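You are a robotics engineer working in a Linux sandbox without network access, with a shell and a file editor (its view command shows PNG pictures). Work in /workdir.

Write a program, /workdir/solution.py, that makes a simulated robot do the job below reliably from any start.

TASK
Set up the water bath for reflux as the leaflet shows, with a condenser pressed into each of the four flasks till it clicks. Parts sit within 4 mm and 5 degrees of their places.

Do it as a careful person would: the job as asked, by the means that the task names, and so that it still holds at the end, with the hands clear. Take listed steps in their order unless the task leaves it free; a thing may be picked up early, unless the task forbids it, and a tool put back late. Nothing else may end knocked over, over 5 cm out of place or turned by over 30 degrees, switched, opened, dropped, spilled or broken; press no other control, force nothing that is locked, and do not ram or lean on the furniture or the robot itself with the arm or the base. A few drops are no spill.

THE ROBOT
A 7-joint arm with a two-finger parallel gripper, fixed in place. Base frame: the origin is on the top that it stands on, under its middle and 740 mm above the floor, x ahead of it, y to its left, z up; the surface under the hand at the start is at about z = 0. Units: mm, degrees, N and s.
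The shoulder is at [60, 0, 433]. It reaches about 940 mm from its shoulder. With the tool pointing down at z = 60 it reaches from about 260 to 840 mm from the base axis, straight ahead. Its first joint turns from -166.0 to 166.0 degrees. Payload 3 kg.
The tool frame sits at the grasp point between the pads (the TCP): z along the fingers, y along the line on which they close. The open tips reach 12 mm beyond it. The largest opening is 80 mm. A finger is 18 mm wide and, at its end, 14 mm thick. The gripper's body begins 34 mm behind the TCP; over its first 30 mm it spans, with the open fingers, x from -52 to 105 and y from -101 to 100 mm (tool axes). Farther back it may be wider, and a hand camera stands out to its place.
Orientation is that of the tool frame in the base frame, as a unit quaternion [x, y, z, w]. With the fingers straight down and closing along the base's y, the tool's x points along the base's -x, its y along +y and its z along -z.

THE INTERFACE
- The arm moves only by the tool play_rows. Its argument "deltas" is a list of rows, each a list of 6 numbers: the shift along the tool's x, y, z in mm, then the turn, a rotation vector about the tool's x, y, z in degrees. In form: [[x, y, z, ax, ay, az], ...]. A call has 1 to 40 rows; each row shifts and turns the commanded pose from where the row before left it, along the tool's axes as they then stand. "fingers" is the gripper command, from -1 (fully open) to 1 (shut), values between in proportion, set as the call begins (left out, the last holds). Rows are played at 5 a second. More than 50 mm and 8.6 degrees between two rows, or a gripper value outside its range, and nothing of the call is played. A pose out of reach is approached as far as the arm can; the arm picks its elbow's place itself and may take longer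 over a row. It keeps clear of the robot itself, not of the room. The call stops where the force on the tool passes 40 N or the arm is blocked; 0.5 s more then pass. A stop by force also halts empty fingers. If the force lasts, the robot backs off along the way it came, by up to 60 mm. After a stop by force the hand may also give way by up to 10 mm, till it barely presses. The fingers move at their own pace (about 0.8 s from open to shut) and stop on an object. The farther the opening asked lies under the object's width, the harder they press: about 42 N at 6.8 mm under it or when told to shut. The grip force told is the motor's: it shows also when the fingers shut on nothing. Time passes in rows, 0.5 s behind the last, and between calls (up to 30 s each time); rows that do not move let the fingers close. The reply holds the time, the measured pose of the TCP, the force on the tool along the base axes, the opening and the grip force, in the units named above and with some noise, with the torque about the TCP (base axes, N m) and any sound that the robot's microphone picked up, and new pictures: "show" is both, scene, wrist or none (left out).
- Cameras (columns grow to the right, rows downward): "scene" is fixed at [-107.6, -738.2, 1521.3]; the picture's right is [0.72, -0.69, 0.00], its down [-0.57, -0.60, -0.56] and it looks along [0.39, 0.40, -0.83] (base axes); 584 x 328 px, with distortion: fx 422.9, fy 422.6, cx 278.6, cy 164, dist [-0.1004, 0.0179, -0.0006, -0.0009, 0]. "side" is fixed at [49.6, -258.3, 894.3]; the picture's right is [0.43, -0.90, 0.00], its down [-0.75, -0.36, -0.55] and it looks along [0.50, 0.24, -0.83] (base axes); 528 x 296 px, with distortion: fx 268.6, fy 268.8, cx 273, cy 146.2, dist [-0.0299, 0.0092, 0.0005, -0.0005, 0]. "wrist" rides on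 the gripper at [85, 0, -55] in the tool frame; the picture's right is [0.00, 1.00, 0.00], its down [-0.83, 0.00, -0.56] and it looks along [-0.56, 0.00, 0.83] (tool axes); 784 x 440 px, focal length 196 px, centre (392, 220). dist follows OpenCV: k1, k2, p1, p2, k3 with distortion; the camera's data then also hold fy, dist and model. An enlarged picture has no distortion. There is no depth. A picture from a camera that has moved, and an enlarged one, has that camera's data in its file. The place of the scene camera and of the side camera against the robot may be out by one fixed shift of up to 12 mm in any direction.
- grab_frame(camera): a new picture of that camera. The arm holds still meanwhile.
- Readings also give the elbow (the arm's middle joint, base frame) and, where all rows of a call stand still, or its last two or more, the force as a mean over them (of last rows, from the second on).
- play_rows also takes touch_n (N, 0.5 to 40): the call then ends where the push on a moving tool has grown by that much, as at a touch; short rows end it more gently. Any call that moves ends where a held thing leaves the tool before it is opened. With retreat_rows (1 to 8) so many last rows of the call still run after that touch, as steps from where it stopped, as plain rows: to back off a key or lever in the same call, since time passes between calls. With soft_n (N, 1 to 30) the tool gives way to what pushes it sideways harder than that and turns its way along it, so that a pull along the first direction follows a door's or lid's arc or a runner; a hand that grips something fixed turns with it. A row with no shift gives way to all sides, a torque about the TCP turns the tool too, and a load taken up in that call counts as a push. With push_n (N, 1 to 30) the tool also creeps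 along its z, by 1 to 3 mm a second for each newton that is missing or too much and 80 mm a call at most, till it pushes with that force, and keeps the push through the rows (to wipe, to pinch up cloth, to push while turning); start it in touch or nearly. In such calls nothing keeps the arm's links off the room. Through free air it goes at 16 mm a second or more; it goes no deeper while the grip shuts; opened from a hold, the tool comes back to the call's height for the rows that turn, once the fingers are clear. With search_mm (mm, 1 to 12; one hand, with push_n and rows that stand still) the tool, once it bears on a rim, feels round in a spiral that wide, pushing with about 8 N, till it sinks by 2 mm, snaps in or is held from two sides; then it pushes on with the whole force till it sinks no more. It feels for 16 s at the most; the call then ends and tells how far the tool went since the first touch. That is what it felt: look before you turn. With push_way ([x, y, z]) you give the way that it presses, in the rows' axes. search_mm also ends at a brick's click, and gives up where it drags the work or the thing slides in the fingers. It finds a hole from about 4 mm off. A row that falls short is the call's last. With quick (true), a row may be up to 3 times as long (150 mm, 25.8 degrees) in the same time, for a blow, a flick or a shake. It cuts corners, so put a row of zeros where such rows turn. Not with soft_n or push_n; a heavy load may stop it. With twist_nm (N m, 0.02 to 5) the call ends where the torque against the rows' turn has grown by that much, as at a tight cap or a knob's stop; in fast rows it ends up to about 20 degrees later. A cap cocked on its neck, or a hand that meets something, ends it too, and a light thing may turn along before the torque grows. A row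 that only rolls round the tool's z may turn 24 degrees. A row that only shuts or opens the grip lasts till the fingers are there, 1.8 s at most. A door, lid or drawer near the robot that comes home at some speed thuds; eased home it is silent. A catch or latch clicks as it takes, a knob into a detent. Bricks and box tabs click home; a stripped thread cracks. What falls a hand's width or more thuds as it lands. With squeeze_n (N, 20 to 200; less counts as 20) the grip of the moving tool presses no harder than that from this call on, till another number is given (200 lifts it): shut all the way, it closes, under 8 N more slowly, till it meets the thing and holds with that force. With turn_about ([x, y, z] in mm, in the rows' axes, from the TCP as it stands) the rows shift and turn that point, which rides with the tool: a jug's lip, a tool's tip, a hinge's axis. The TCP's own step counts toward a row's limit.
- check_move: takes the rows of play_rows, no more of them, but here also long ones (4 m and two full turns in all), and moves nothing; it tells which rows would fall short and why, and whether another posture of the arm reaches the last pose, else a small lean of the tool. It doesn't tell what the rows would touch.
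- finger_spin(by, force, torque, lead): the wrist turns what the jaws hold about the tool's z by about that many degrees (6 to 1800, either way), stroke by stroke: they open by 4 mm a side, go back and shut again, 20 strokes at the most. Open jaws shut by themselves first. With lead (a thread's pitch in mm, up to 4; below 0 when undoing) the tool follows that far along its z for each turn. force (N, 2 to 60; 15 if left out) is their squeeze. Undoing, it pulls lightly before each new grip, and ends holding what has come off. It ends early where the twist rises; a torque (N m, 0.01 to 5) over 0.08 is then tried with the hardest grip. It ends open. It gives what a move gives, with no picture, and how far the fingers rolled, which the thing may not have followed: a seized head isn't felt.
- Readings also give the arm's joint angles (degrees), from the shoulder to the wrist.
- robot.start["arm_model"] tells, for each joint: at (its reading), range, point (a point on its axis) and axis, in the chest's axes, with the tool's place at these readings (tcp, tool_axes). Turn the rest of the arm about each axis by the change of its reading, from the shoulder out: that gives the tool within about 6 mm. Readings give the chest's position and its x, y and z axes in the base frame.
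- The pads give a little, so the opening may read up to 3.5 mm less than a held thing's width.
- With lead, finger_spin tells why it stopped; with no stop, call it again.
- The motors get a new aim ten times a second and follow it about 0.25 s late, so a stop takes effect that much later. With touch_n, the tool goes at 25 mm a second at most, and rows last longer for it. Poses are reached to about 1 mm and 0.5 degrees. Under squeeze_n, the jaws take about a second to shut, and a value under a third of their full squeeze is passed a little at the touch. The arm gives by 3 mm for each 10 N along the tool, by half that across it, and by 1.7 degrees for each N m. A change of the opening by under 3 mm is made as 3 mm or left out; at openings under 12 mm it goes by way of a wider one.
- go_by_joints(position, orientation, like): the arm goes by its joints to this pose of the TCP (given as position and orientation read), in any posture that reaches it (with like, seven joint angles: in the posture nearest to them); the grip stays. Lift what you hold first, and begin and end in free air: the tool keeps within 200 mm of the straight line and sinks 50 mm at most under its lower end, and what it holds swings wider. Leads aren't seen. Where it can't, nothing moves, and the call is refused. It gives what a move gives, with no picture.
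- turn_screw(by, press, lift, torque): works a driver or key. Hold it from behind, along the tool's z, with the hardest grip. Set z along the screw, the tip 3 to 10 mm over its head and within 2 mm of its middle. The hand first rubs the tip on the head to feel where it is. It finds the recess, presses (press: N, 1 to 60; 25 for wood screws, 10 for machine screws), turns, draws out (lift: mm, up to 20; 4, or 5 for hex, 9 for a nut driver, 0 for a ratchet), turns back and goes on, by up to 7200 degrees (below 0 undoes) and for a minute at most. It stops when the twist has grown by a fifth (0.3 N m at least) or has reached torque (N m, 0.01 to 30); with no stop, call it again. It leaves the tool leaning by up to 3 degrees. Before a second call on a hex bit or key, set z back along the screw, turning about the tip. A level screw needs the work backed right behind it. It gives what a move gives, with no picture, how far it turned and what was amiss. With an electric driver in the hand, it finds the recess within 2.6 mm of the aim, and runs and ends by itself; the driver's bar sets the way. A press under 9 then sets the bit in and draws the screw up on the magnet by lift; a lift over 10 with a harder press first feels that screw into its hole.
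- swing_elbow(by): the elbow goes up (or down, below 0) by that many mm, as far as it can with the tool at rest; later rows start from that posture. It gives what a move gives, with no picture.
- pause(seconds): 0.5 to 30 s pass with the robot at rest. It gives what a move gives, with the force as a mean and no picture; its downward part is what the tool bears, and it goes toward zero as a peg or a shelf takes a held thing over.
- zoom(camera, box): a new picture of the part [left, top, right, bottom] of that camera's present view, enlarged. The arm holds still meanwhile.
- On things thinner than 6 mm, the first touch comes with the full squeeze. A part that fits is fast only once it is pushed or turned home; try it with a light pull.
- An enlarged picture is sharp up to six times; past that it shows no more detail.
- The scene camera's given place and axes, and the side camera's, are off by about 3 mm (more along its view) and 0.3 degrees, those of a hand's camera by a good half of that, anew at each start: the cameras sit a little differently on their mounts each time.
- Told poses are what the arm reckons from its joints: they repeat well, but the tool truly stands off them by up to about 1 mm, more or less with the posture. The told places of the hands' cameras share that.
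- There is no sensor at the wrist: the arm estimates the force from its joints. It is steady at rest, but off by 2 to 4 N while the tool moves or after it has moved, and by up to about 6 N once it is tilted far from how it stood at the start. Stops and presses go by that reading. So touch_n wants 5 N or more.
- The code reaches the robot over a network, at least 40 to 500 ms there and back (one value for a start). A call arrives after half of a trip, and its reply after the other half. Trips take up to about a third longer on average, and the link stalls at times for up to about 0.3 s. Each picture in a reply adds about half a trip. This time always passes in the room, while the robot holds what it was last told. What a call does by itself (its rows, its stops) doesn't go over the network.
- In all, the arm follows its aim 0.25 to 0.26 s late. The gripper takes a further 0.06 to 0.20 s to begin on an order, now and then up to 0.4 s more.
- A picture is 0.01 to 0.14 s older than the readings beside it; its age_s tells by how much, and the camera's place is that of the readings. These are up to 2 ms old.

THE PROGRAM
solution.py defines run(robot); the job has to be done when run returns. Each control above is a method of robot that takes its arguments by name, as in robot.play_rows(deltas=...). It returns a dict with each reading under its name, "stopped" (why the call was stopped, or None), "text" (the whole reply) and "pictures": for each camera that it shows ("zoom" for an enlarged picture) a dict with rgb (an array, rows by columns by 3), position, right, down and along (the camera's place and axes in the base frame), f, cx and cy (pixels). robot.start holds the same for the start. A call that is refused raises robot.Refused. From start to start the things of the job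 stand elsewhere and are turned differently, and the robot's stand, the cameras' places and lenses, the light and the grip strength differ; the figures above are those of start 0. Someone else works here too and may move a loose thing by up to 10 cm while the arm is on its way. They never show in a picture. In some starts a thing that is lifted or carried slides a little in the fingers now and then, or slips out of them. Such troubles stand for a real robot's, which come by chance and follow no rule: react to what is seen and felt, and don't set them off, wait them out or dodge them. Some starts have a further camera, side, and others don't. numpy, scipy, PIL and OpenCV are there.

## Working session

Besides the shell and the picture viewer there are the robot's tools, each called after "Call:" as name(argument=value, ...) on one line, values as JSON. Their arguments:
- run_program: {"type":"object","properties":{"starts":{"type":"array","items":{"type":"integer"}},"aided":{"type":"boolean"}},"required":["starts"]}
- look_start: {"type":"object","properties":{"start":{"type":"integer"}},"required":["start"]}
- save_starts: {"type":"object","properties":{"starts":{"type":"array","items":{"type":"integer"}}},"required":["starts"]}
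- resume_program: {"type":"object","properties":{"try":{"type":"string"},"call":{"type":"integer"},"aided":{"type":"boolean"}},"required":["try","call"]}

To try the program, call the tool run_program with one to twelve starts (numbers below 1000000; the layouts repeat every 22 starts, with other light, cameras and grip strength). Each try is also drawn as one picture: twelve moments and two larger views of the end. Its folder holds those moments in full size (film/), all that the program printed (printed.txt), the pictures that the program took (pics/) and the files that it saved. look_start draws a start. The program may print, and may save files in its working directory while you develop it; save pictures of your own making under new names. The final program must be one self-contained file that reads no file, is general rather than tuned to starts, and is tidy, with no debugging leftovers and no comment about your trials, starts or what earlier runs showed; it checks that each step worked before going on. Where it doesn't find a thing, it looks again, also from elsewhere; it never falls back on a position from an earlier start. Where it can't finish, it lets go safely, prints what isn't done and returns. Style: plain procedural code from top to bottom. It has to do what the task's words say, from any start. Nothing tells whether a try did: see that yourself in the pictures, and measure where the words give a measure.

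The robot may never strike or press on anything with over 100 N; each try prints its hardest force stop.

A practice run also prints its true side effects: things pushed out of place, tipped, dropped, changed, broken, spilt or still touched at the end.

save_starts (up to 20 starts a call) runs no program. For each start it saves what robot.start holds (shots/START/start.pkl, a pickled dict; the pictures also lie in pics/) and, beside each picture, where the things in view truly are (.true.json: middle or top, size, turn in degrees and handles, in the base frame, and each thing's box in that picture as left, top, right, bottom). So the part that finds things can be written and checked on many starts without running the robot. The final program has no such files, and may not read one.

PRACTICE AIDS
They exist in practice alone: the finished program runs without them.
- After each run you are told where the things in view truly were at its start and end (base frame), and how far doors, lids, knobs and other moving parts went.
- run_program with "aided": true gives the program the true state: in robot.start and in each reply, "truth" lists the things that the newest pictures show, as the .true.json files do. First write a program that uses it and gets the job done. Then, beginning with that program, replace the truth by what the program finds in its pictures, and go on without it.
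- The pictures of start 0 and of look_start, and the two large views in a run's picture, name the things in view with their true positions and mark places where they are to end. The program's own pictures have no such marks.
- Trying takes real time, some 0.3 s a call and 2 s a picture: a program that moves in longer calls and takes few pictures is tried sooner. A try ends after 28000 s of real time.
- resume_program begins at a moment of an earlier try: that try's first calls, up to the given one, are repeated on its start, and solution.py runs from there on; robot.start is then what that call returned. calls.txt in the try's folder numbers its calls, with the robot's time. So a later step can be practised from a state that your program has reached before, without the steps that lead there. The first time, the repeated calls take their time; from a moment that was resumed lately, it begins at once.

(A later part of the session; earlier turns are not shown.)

View /workdir/v/w.png

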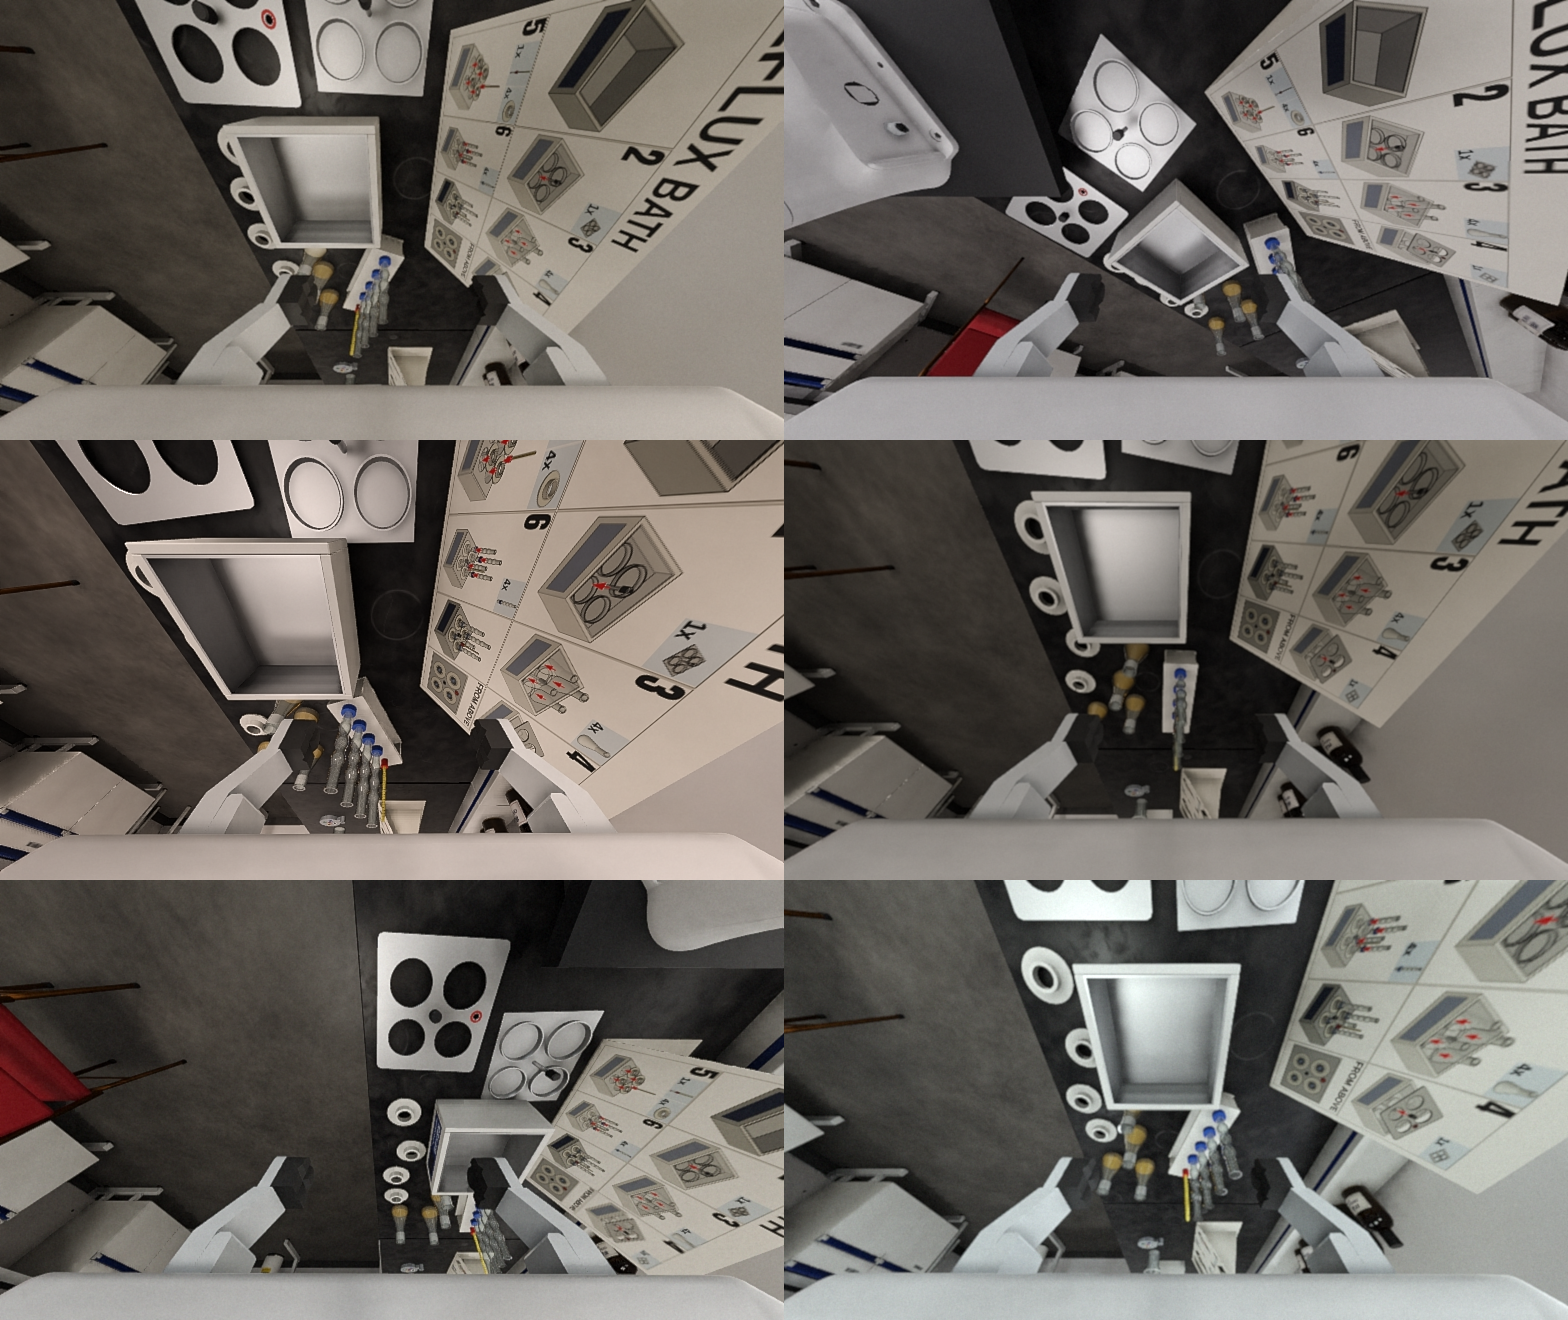

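View /workdir/v/s.png

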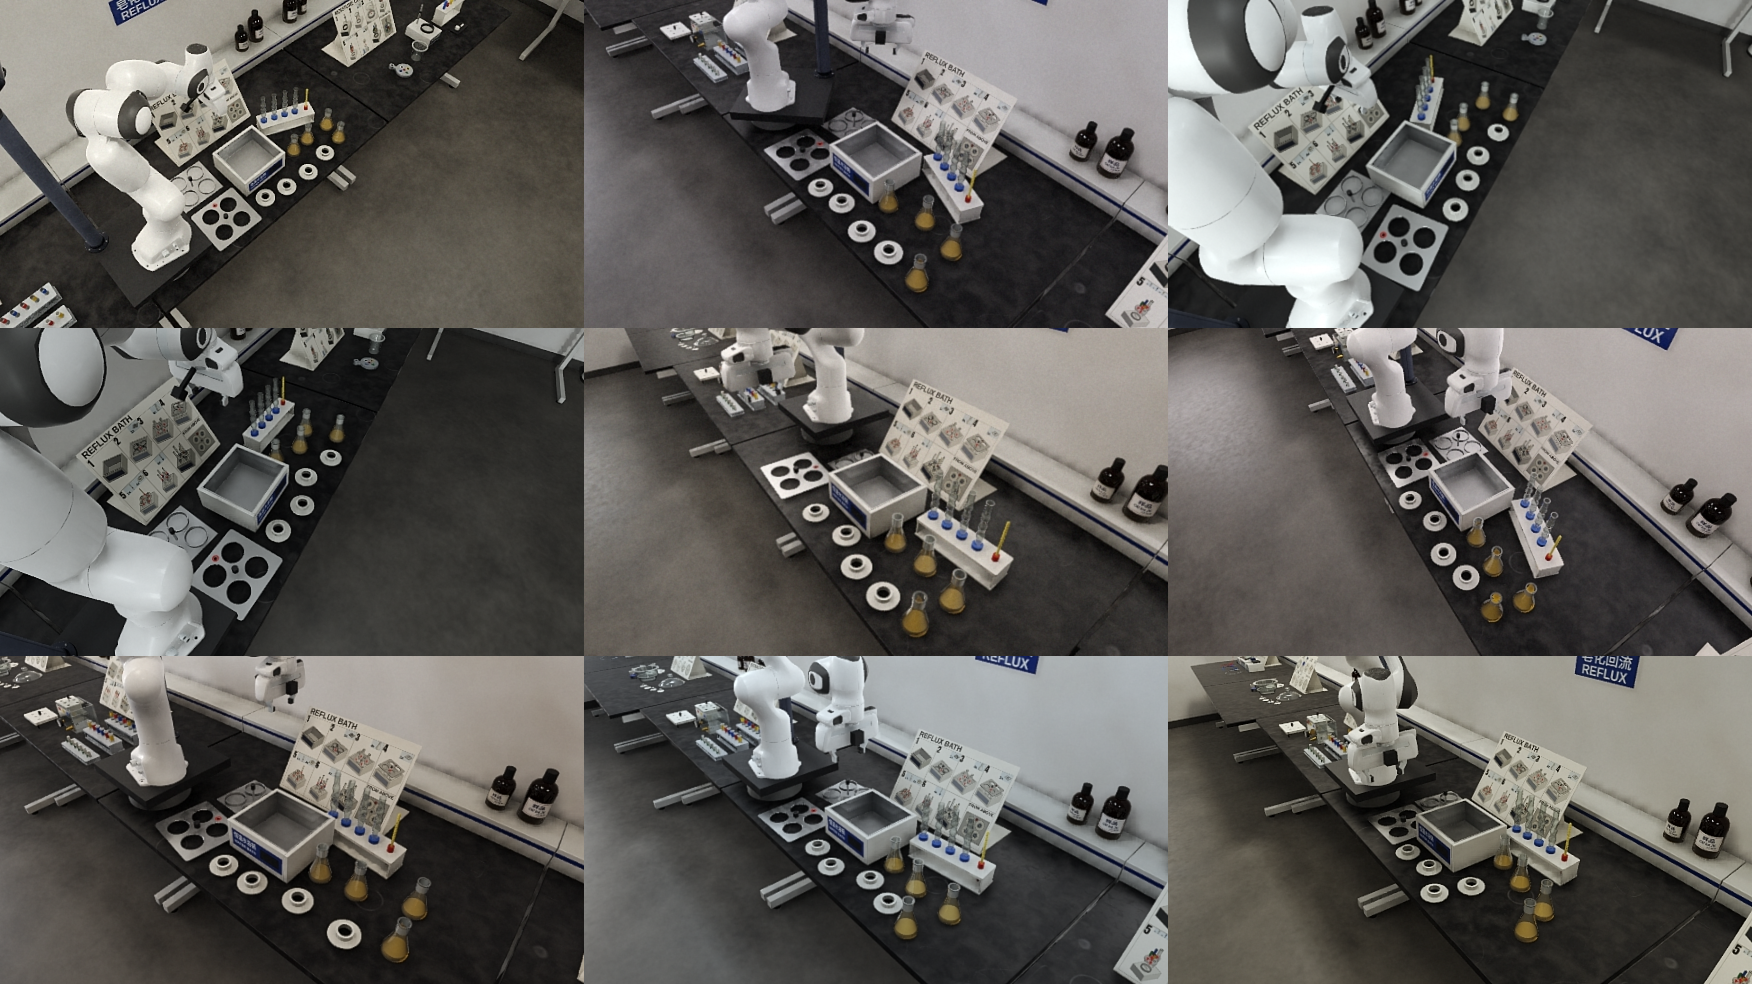

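```bash
cd /workdir; python3 -c "
import cv2,numpy as np
ims=[cv2.imread(f'shots/{s}/pics/000_scene.png') for s in range(9,21)]
ims=[cv2.resize(i,(584,328)) for i in ims]
cv2.imwrite('v/s.png',np.vstack([np.hstack(ims[i:i+3]) for i in (0,3,6,9)]))
"
cat > solution.py <<'E'
import numpy as np
from scipy.spatial.transform import Rotation as Rot
import cv2
def run(robot):
    print(robot.start.keys())
    print(robot.start.get('truth'))
    # camera square on to the leaflet
    def look(cam, target, up=(0,0,1)):
        a=np.array(target,float)-cam; a/=np.linalg.norm(a)
        right=np.cross(a,up); right/=np.linalg.norm(right)
        down=np.cross(a,right)
        return right,down,a
    r=robot.go_by_joints(position=[496,200,330],orientation=list(Rot.from_euler('z',90,degrees=True).__mul__(Rot.from_quat([0,1,0,0])).as_quat()))
    print(r['text'])
    r=robot.grab_frame(camera='wrist')
    print(r['text'])
    for box in ([250,150,400,300],[330,150,480,300],[410,150,560,300],[200,60,590,380]):
        r=robot.zoom(camera='wrist',box=box)
        print(r['text'],{k:(v if k!='rgb' else v.shape) for k,v in r['pictures']['zoom'].items()})
E
```

```text
(no output)
```

View /workdir/v/s.png

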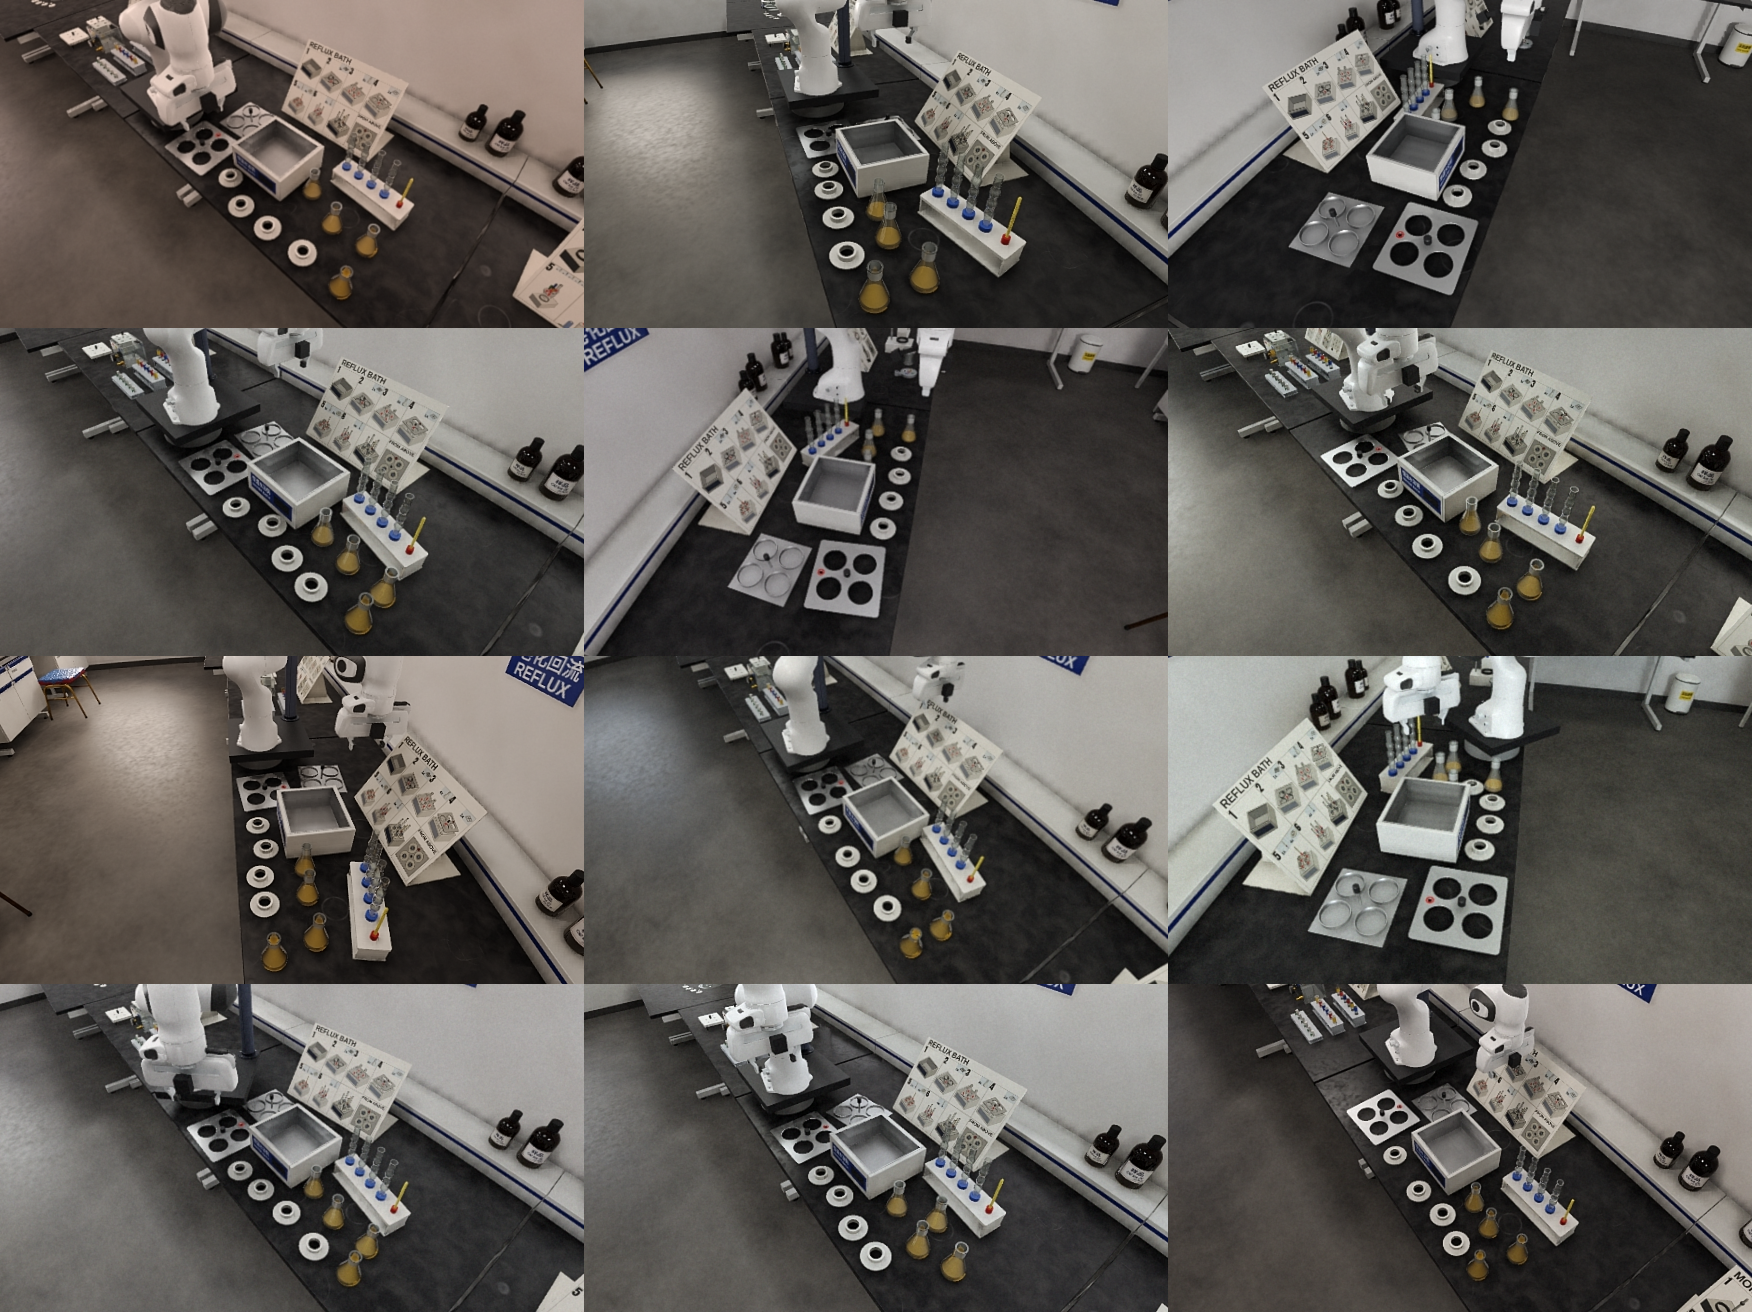

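Call:
run_program(starts=[0], aided=true)

```text
start 0: the program ran to its end; ended at 3 s after 6 calls; force stops 0; side effects: none; picture: runs/003_start0/film.png
truly, at the start (base frame, mm): flask rack middle [269.0, 175.0, 36.0], turned -2.0 degrees; bath cover middle [273.0, -43.0, 18.0], turned -2.0 degrees; reflux flask middle [705.0, 6.0, 55.0], turned -179.0 degrees; cover ring middle [451.0, -82.0, 12.0], turned 177.0 degrees; reflux flask middle [794.0, 8.0, 55.0], turned 169.0 degrees; cover ring middle [552.0, -105.0, 12.0], turned 172.0 degrees; reflux flask middle [920.0, 4.0, 55.0], turned 175.0 degrees; cover ring middle [671.0, -117.0, 12.0], turned -178.0 degrees; reflux flask middle [904.0, -85.0, 55.0], turned -173.0 degrees; cover ring middle [798.0, -98.0, 12.0], turned 171.0 degrees; bath thermometer middle [886.0, 110.0, 101.0], turned 157.0 degrees; air condenser middle [698.0, 191.0, 124.0], turned 157.0 degrees; air condenser middle [744.0, 171.0, 124.0], turned 157.0 degrees; air condenser middle [790.0, 151.0, 124.0], turned 157.0 degrees; air condenser middle [836.0, 132.0, 124.0], turned 157.0 degrees; leaflet middle [496.0, 390.0, 133.0], turned 0.0 degrees
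truly, at the end (base frame, mm): flask rack middle [269.0, 175.0, 36.0], turned -2.0 degrees; bath cover middle [273.0, -43.0, 18.0], turned -2.0 degrees; reflux flask middle [705.0, 6.0, 55.0], turned -179.0 degrees; cover ring middle [451.0, -82.0, 12.0], turned 177.0 degrees; reflux flask middle [794.0, 8.0, 55.0], turned 169.0 degrees; cover ring middle [552.0, -105.0, 12.0], turned 172.0 degrees; reflux flask middle [920.0, 4.0, 55.0], turned 175.0 degrees; cover ring middle [671.0, -117.0, 12.0], turned -178.0 degrees; reflux flask middle [904.0, -85.0, 55.0], turned -173.0 degrees; cover ring middle [798.0, -98.0, 12.0], turned 171.0 degrees; bath thermometer middle [886.0, 110.0, 101.0], turned 157.0 degrees; air condenser middle [698.0, 191.0, 124.0], turned 157.0 degrees; air condenser middle [744.0, 171.0, 124.0], turned 157.0 degrees; air condenser middle [790.0, 151.0, 124.0], turned 157.0 degrees; air condenser middle [836.0, 132.0, 124.0], turned 157.0 degrees; leaflet middle [496.0, 390.0, 133.0], turned 0.0 degrees
.0, 78.0, 23.0], 'yaw': 171.0, 'tilt': 0, 'foot_top_z': [0.0, 23.0]}, {'name': 'bath thermometer', 'centre': [886.0, 110.0, 101.0], 'size': [18.0, 18.0, 181.0], 'yaw': 157.0, 'tilt': 0, 'foot_top_z': [10.0, 191.0]}, {'name': 'air condenser', 'centre': [698.0, 191.0, 124.0], 'size': [30.0, 30.0, 176.0], 'yaw': 157.0, 'tilt': 0, 'foot_top_z': [36.0, 212.0]}, {'name': 'air condenser', 'centre': [744.0, 171.0, 124.0], 'size': [30.0, 30.0, 176.0], 'yaw': 157.0, 'tilt': 0, 'foot_top_z': [36.0, 212.0]}, {'name': 'air condenser', 'centre': [790.0, 151.0, 124.0], 'size': [30.0, 30.0, 176.0], 'yaw': 157.0, 'tilt': 0, 'foot_top_z': [36.0, 212.0]}, {'name': 'air condenser', 'centre': [836.0, 132.0, 124.0], 'size': [30.0, 30.0, 176.0], 'yaw': 157.0, 'tilt':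 0, 'foot_top_z': [36.0, 212.0]}, {'name': 'leaflet', 'centre': [496.0, 390.0, 133.0], 'size': [420.0, 193.0, 265.0], 'yaw': 0.0, 'tilt': 0, 'foot_top_z': [0.0, 265.0]}]
time: 2.8
position: [496.4, 199.9, 330.0]
orientation: [0.708, -0.706, 0.0, -0.001]
contact_force: [-2.4, 1.4, 1.3]
moment: [-0.16, -0.05, 0.02]
finger_gap: 80.0
gripper_force: 0.0
joint angles: [23.2, -3.3, 1.4, 138.9, 0.1, 44.3, -65.6]
elbow: [118.0, 27.1, 753.0]
chest position: [-0.2, -0.1, 433.0]
chest axes: [[1.0, 0.0, 0.0], [0.0, 1.0, 0.0], [0.0, 0.0, 1.0]]
taken
2.93 times; it has an f, cx and cy of its own {'position': array([496.7, 115.6, 384.4]), 'right': array([-1.e+00,  5.e-04, -3.e-03]), 'down': array([-0.0013,  0.8262,  0.5633]), 'along': array([ 0.0027,  0.5633, -0.8262]), 'f': 574.3, 'cx': 588.5, 'cy': 205.3, 'age_s': 0.039, 'rgb': (440, 784, 3)}
2.93 times; it has an f, cx and cy of its own {'position': array([496.7, 115.6, 384.4]), 'right': array([-1.0e+00,  6.0e-04, -3.1e-03]), 'down': array([-0.0012,  0.8262,  0.5634]), 'along': array([ 0.0029,  0.5634, -0.8262]), 'f': 574.3, 'cx': 353.9, 'cy': 205.3, 'age_s': 0.02, 'rgb': (440, 784, 3)}
2.93 times; it has an f, cx and cy of its own {'position': array([496.7, 115.6, 384.4]), 'right': array([-1.0e+00,  7.0e-04, -3.1e-03]), 'down': array([-0.0011,  0.8262,  0.5634]), 'along': array([ 0.0029,  0.5634, -0.8262]), 'f': 574.3, 'cx': 119.2, 'cy': 205.3, 'age_s': 0.043, 'rgb': (440, 784, 3)}
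1.37 times; it has an f, cx and cy of its own {'position': array([496.6, 115.6, 384.4]), 'right': array([-1.0e+00,  8.0e-04, -3.1e-03]), 'down': array([-0.001 ,  0.8262,  0.5634]), 'along': array([ 0.003 ,  0.5634, -0.8262]), 'f': 269.2, 'cx': 387.9, 'cy': 220.0, 'age_s': 0.024, 'rgb': (440, 784, 3)}
```

```bash
cd /workdir; ls -R runs/003_start0; cat runs/003_start0/calls.txt; python3 -c "
import cv2,numpy as np,glob
fs=sorted(glob.glob('runs/003_start0/pics/*.png'))
print(fs)
ims=[cv2.rotate(cv2.imread(f),cv2.ROTATE_180) for f in fs if 'zoom' in f]
cv2.imwrite('v/z.png',np.vstack([np.hstack(ims[0:2]),np.hstack(ims[2:4])]))
"
```

```text
runs/003_start0:
calls.txt
film
film.png
pics
printed.txt
solution.py

runs/003_start0/film:
00_0s.png
01_0s.png
02_0s.png
03_0s.png
04_0s.png
05_0s.png
06_3s.png
07_3s.png
08_3s.png
09_3s.png
10_3s.png
11_3s.png

runs/003_start0/pics:
000_scene.json
000_scene.png
000_side.json
000_side.png
000_wrist.json
000_wrist.png
002_wrist.json
002_wrist.png
003_zoom.json
003_zoom.png
004_zoom.json
004_zoom.png
005_zoom.json
005_zoom.png
006_zoom.json
006_zoom.png
1 2.8 s go_by_joints
2 2.9 s grab_frame
3 3.1 s zoom
4 3.2 s zoom
5 3.3 s zoom
6 3.4 s zoom
['runs/003_start0/pics/000_scene.png', 'runs/003_start0/pics/000_side.png', 'runs/003_start0/pics/000_wrist.png', 'runs/003_start0/pics/002_wrist.png', 'runs/003_start0/pics/003_zoom.png', 'runs/003_start0/pics/004_zoom.png', 'runs/003_start0/pics/005_zoom.png', 'runs/003_start0/pics/006_zoom.png']
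```

View /workdir/v/z.png

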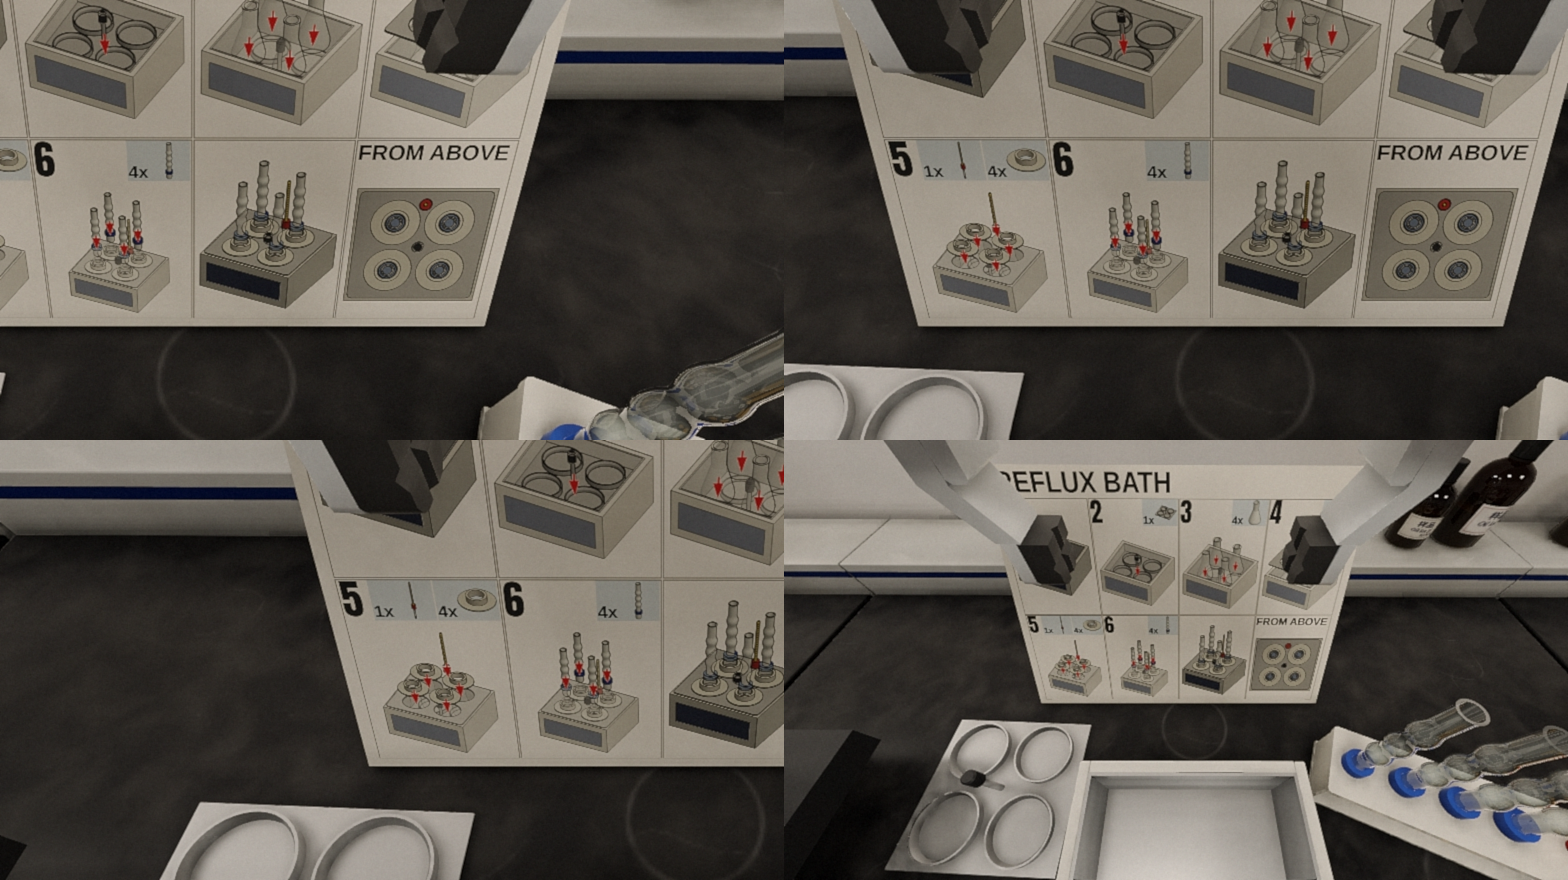

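View /workdir/runs/003_start0/film.png

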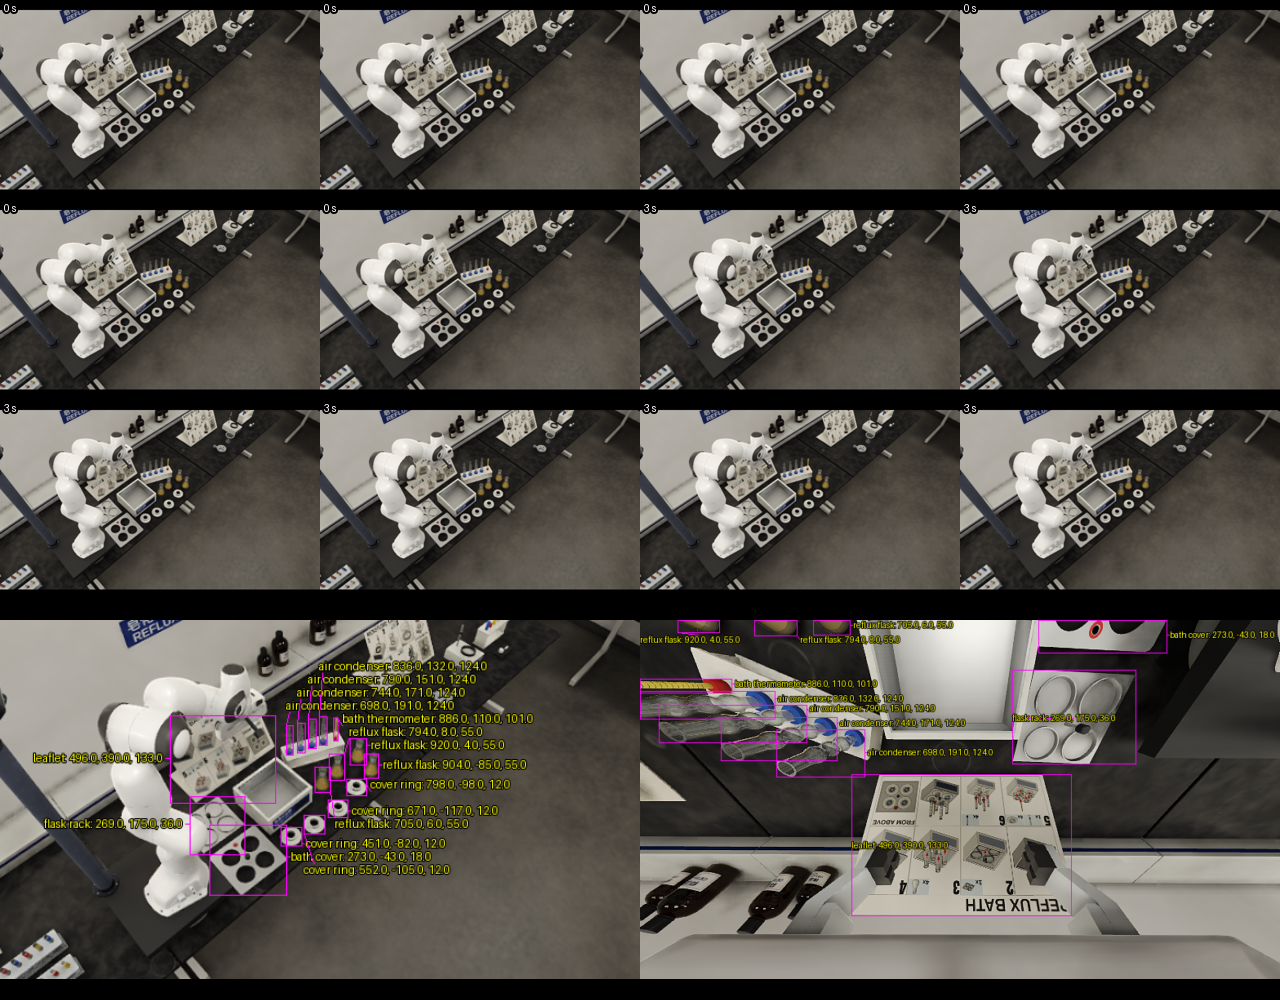

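```bash
cd /workdir; mkdir -p dev; cat > dev/lib0.py <<'E'
import numpy as np, cv2, pickle
from scipy.spatial.transform import Rotation as Rot
def rz(a): return Rot.from_euler('z',a,degrees=True).as_matrix()
def ry(a): return Rot.from_euler('y',a,degrees=True).as_matrix()
DOWN=np.diag([-1.,1,-1])
def toolR(yaw,tilt=0):
    # yaw: azimuth of the tool's -x when upright; tilt>0 swings the fingers towards that azimuth
    return rz(yaw)@ry(-tilt)@DOWN
S={}
def note(r):
    if 'position' in r:
        S['p']=np.array(r['position'],float); S['R']=Rot.from_quat(r['orientation']).as_matrix(); S['r']=r
    return r
def rows_to(p,R,p0=None,R0=None,step=45,turn=8):
    p0=S['p'] if p0 is None else p0; R0=S['R'] if R0 is None else R0
    rv=Rot.from_matrix(R0.T@R).as_rotvec(degrees=True); d=np.array(p,float)-p0
    n=int(max(1,np.ceil(np.linalg.norm(d)/step),np.ceil(np.linalg.norm(rv)/turn)))
    out=[]
    for i in range(n):
        Ri=R0@Rot.from_rotvec(rv*i/n,degrees=True).as_matrix()
        out.append([float(v) for v in list(Ri.T@d/n)+list(rv/n)])
    return out
def move(robot,p,R=None,step=45,**k):
    R=S['R'] if R is None else R
    rows=rows_to(p,R,step=step)
    while rows:
        r=note(robot.play_rows(deltas=rows[:40],**k)); rows=rows[40:]
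        if r['stopped']: print('STOP',r['stopped']); break
    return r
def joints(robot,p,R,**k):
    return note(robot.go_by_joints(position=[float(v) for v in p],orientation=[float(v) for v in Rot.from_matrix(R).as_quat()],**k))
def proj(c,P):
    d=np.atleast_2d(P)-c['position']; x=d@c['right']; y=d@c['down']; z=d@c['along']
    u=x/z; v=y/z
    if c.get('dist') is not None:
        k1,k2,p1,p2,k3=c['dist']; r2=u*u+v*v; g=1+k1*r2+k2*r2*r2+k3*r2**3
        u,v=u*g+2*p1*u*v+p2*(r2+2*u*u), v*g+p1*(r2+2*v*v)+2*p2*u*v
    return np.c_[c['cx']+c['f']*u,c['cy']+c.get('fy',c['f'])*v]
def wrist_cam():
    R=S['R']; return dict(position=S['p']+R@[85,0,-55],right=R@[0,1,0],down=R@[-.8269,0,-.5624],along=R@[-.5624,0,.8269],f=195.8,cx=392,cy=220)
def zoom_at(robot,P,k,cam='wrist'):
    c=wrist_cam() if cam=='wrist' else robot.start['pictures'][cam]
    h,w=(440,784) if cam=='wrist' else c['rgb'].shape[:2]
    u,v=proj(c,P)[0]; a,b=w/k/2,h/k/2
    u=min(max(u,a),w-a); v=min(max(v,b),h-b)
    r=robot.zoom(camera=cam,box=[float(u-a),float(v-b),float(u+a),float(v+b)])
    return r['pictures']['zoom']
E
cat > dev/e1.py <<'E'
def run(robot):
    note(robot.start)
    joints(robot,[496,150,380],toolR(90,20))
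    for x in (345,445,545,645):
        for (y,z) in ((400,170),(330,60)):
            zoom_at(robot,[x,y,z],4)
    # hand from outside
    joints(robot,[500,-100,330],toolR(115,0))
    zoom_at(robot,[500,-100,400],3,'side')
    zoom_at(robot,[500,-100,400],5,'scene')
    joints(robot,[500,-100,330],toolR(20,0))
    zoom_at(robot,[500,-100,400],3,'side')
    zoom_at(robot,[500,-100,400],5,'scene')
E
cat dev/lib0.py dev/e1.py > solution.py
```

```text
(no output)
```

Call:
run_program(starts=[0])

```text
start 0: the program ran to its end; ended at 9 s after 15 calls; force stops 0; side effects: none; picture: runs/004_start0/film.png
truly, at the start (base frame, mm): flask rack middle [269.0, 175.0, 36.0], turned -2.0 degrees; bath cover middle [273.0, -43.0, 18.0], turned -2.0 degrees; reflux flask middle [705.0, 6.0, 55.0], turned -179.0 degrees; cover ring middle [451.0, -82.0, 12.0], turned 177.0 degrees; reflux flask middle [794.0, 8.0, 55.0], turned 169.0 degrees; cover ring middle [552.0, -105.0, 12.0], turned 172.0 degrees; reflux flask middle [920.0, 4.0, 55.0], turned 175.0 degrees; cover ring middle [671.0, -117.0, 12.0], turned -178.0 degrees; reflux flask middle [904.0, -85.0, 55.0], turned -173.0 degrees; cover ring middle [798.0, -98.0, 12.0], turned 171.0 degrees; bath thermometer middle [886.0, 110.0, 101.0], turned 157.0 degrees; air condenser middle [698.0, 191.0, 124.0], turned 157.0 degrees; air condenser middle [744.0, 171.0, 124.0], turned 157.0 degrees; air condenser middle [790.0, 151.0, 124.0], turned 157.0 degrees; air condenser middle [836.0, 132.0, 124.0], turned 157.0 degrees; leaflet middle [496.0, 390.0, 133.0], turned 0.0 degrees
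truly, at the end (base frame, mm): flask rack middle [269.0, 175.0, 36.0], turned -2.0 degrees; bath cover middle [273.0, -43.0, 18.0], turned -2.0 degrees; reflux flask middle [705.0, 6.0, 55.0], turned -179.0 degrees; cover ring middle [451.0, -82.0, 12.0], turned 177.0 degrees; reflux flask middle [794.0, 8.0, 55.0], turned 169.0 degrees; cover ring middle [552.0, -105.0, 12.0], turned 172.0 degrees; reflux flask middle [920.0, 4.0, 55.0], turned 175.0 degrees; cover ring middle [671.0, -117.0, 12.0], turned -178.0 degrees; reflux flask middle [904.0, -85.0, 55.0], turned -173.0 degrees; cover ring middle [798.0, -98.0, 12.0], turned 171.0 degrees; bath thermometer middle [886.0, 110.0, 101.0], turned 157.0 degrees; air condenser middle [698.0, 191.0, 124.0], turned 157.0 degrees; air condenser middle [744.0, 171.0, 124.0], turned 157.0 degrees; air condenser middle [790.0, 151.0, 124.0], turned 157.0 degrees; air condenser middle [836.0, 132.0, 124.0], turned 157.0 degrees
```

```bash
cd /workdir; cat > dev/mont.py <<'E'
import sys,cv2,glob,numpy as np
# usage: mont.py out cols width rot files...
out,cols,w,rot=sys.argv[1],int(sys.argv[2]),int(sys.argv[3]),int(sys.argv[4])
ims=[]
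for f in sys.argv[5:]:
    i=cv2.imread(f)
    if rot: i=cv2.rotate(i,cv2.ROTATE_180)
    i=cv2.resize(i,(w,int(w*440/784)),interpolation=cv2.INTER_AREA if w<i.shape[1] else cv2.INTER_CUBIC)
    cv2.putText(i,f.split('/')[-1][:-4],(3,12),0,0.45,(0,255,255),1)
    ims.append(i)
while len(ims)%cols: ims.append(ims[0]*0)
cv2.imwrite(out,np.vstack([np.hstack(ims[i:i+cols]) for i in range(0,len(ims),cols)]))
E
P=runs/004_start0/pics; python3 dev/mont.py v/z.png 2 784 1 $P/00[2-9]_zoom.png; python3 dev/mont.py v/z2.png 2 660 0 $P/01*_zoom.png
```

```text
(no output)
```

View /workdir/v/z.png

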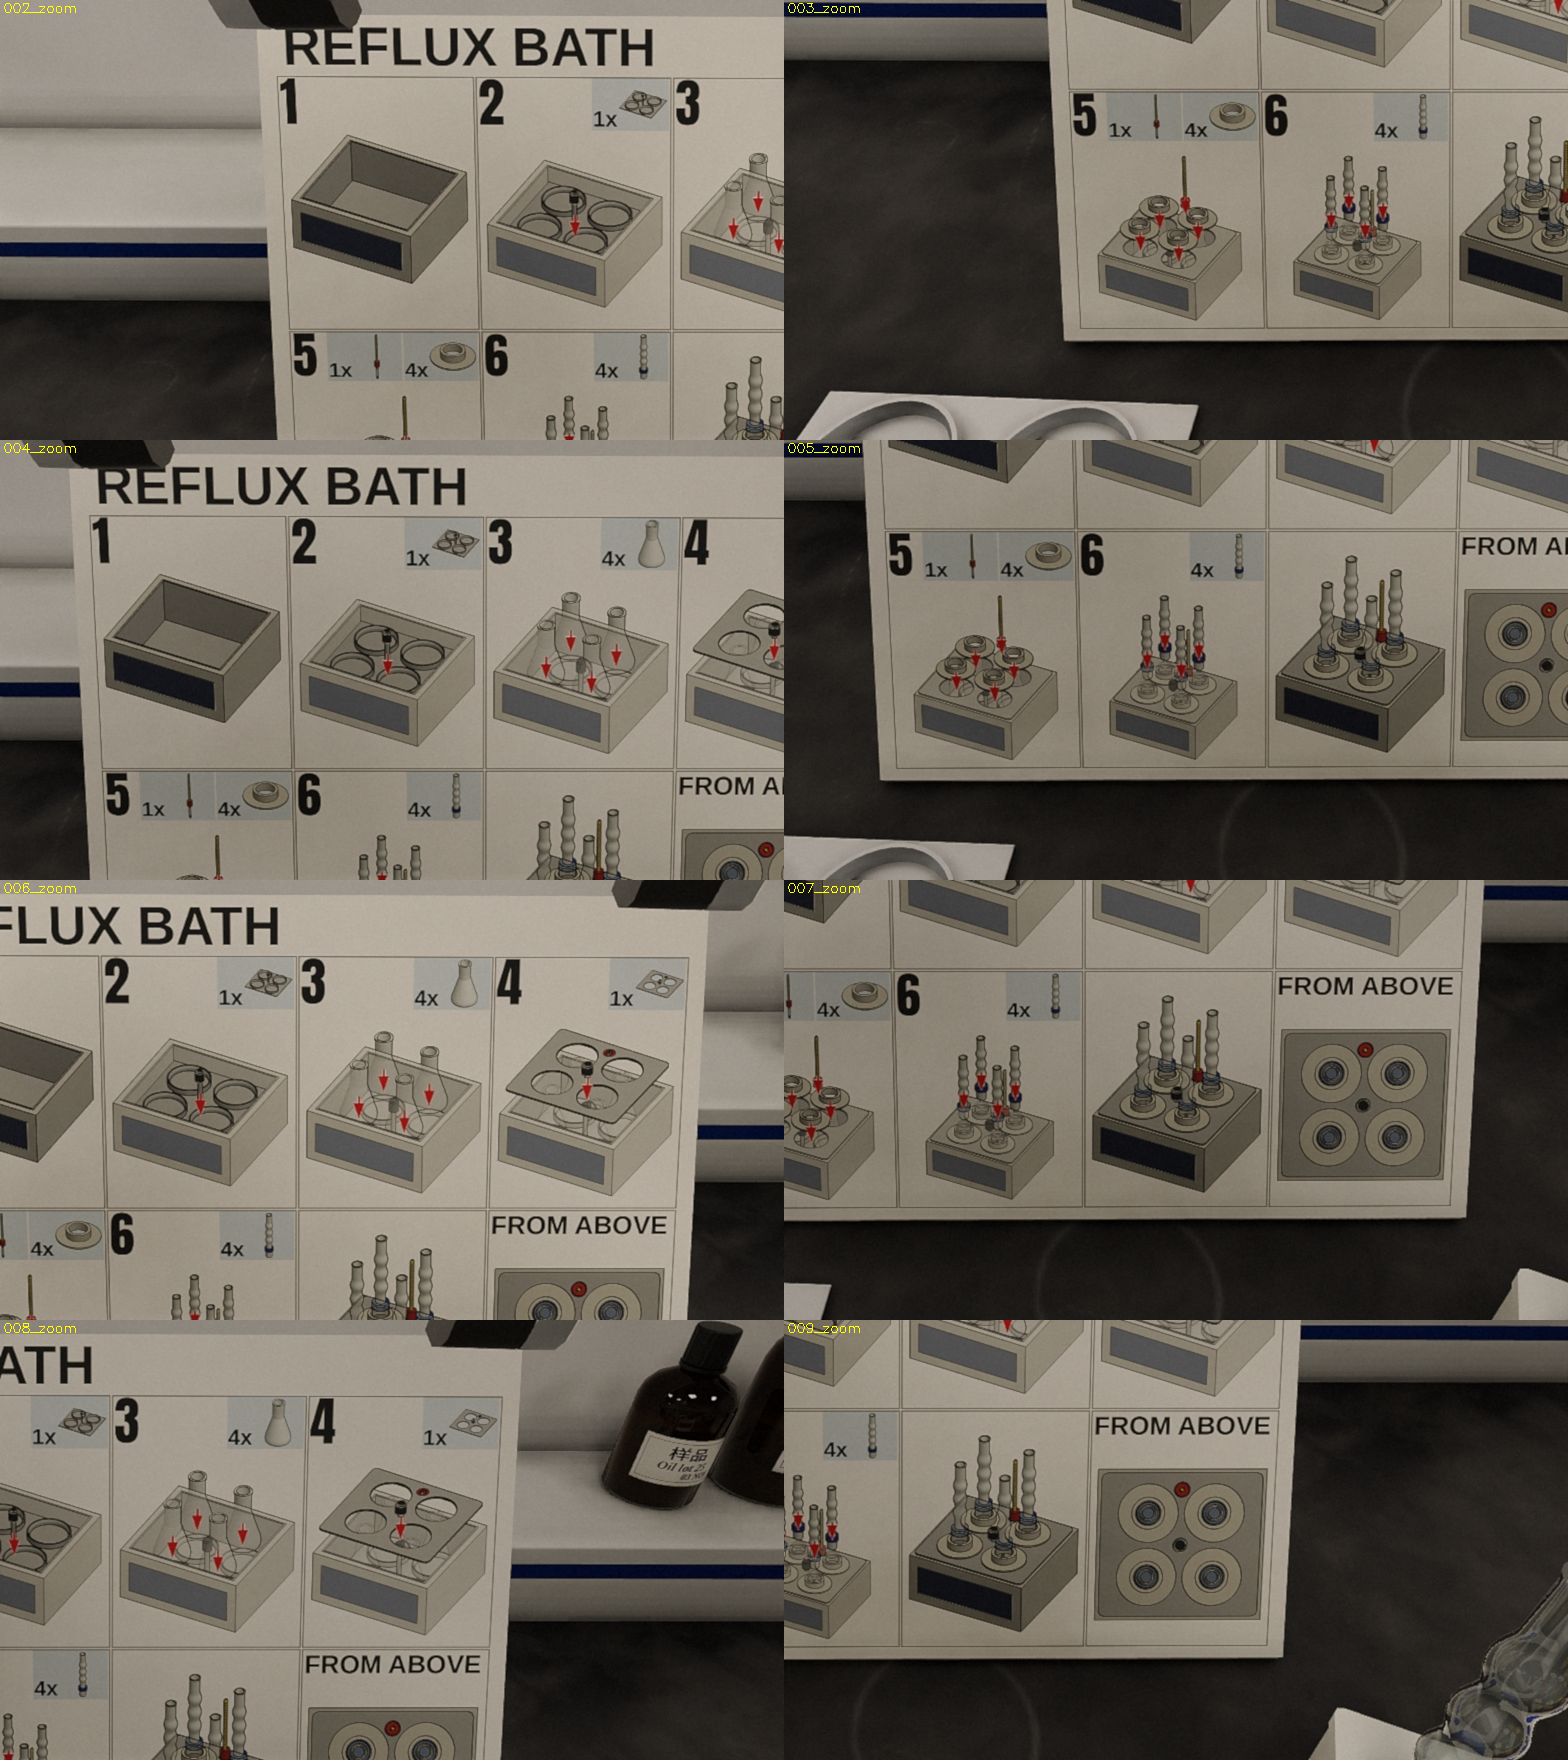

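View /workdir/v/z2.png

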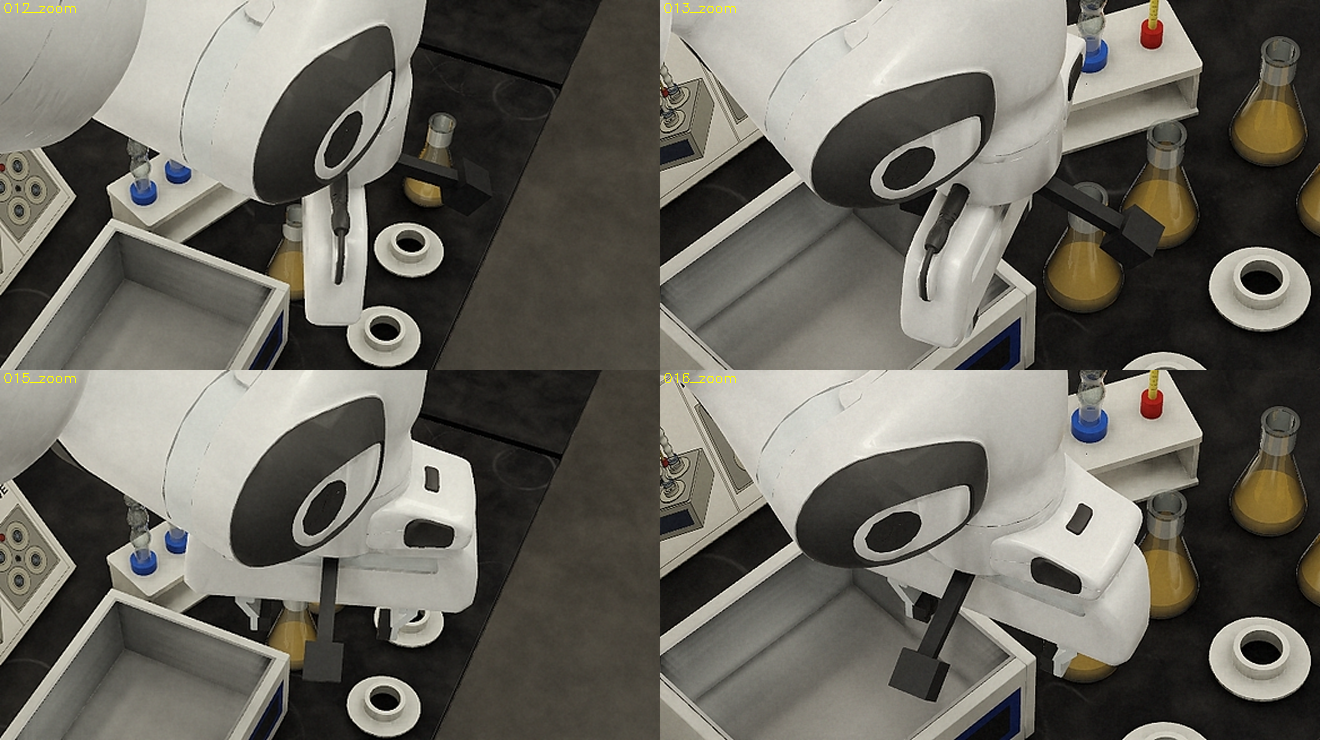

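```bash
cd /workdir; cat > dev/e2.py <<'E'
def run(robot):
    note(robot.start)
    # start 10
    joints(robot,[700,-50,380],toolR(-20,0))
    robot.play_rows(deltas=[[0]*6]*4,fingers=-0.2)
    zoom_at(robot,[700,-50,450],2.2,'scene')
    joints(robot,[700,-50,380],toolR(70,0))
    zoom_at(robot,[700,-50,450],2.2,'scene')
    robot.play_rows(deltas=[[0]*6]*4,fingers=-1)
    # from above
    joints(robot,[560,80,330],toolR(0,0))
    zoom_at(robot,[520,70,95],1.5)
    joints(robot,[400,-20,250],toolR(0,0))
    zoom_at(robot,[281,-20,0],2)
    joints(robot,[400,190,290],toolR(0,0))
    zoom_at(robot,[297,193,0],2)
    joints(robot,[400,0,330],toolR(0,0))
    joints(robot,[400,0,330],toolR(180,0))
    robot.grab_frame(camera='wrist')
    joints(robot,[400,0,330],toolR(0,0))
    # low views
    joints(robot,[560,-200,330],toolR(60,20))
    joints(robot,[600,-230,130],toolR(60,40))
    robot.grab_frame(camera='wrist')
    zoom_at(robot,[679,-96,10],5)
    zoom_at(robot,[691,8,55],3.5)
    zoom_at(robot,[735,153,130],3.5)
    zoom_at(robot,[900,200,130],4.5)
    zoom_at(robot,[560,0,50],2)
E
cat dev/lib0.py dev/e2.py > solution.py
```

```text
(no output)
```

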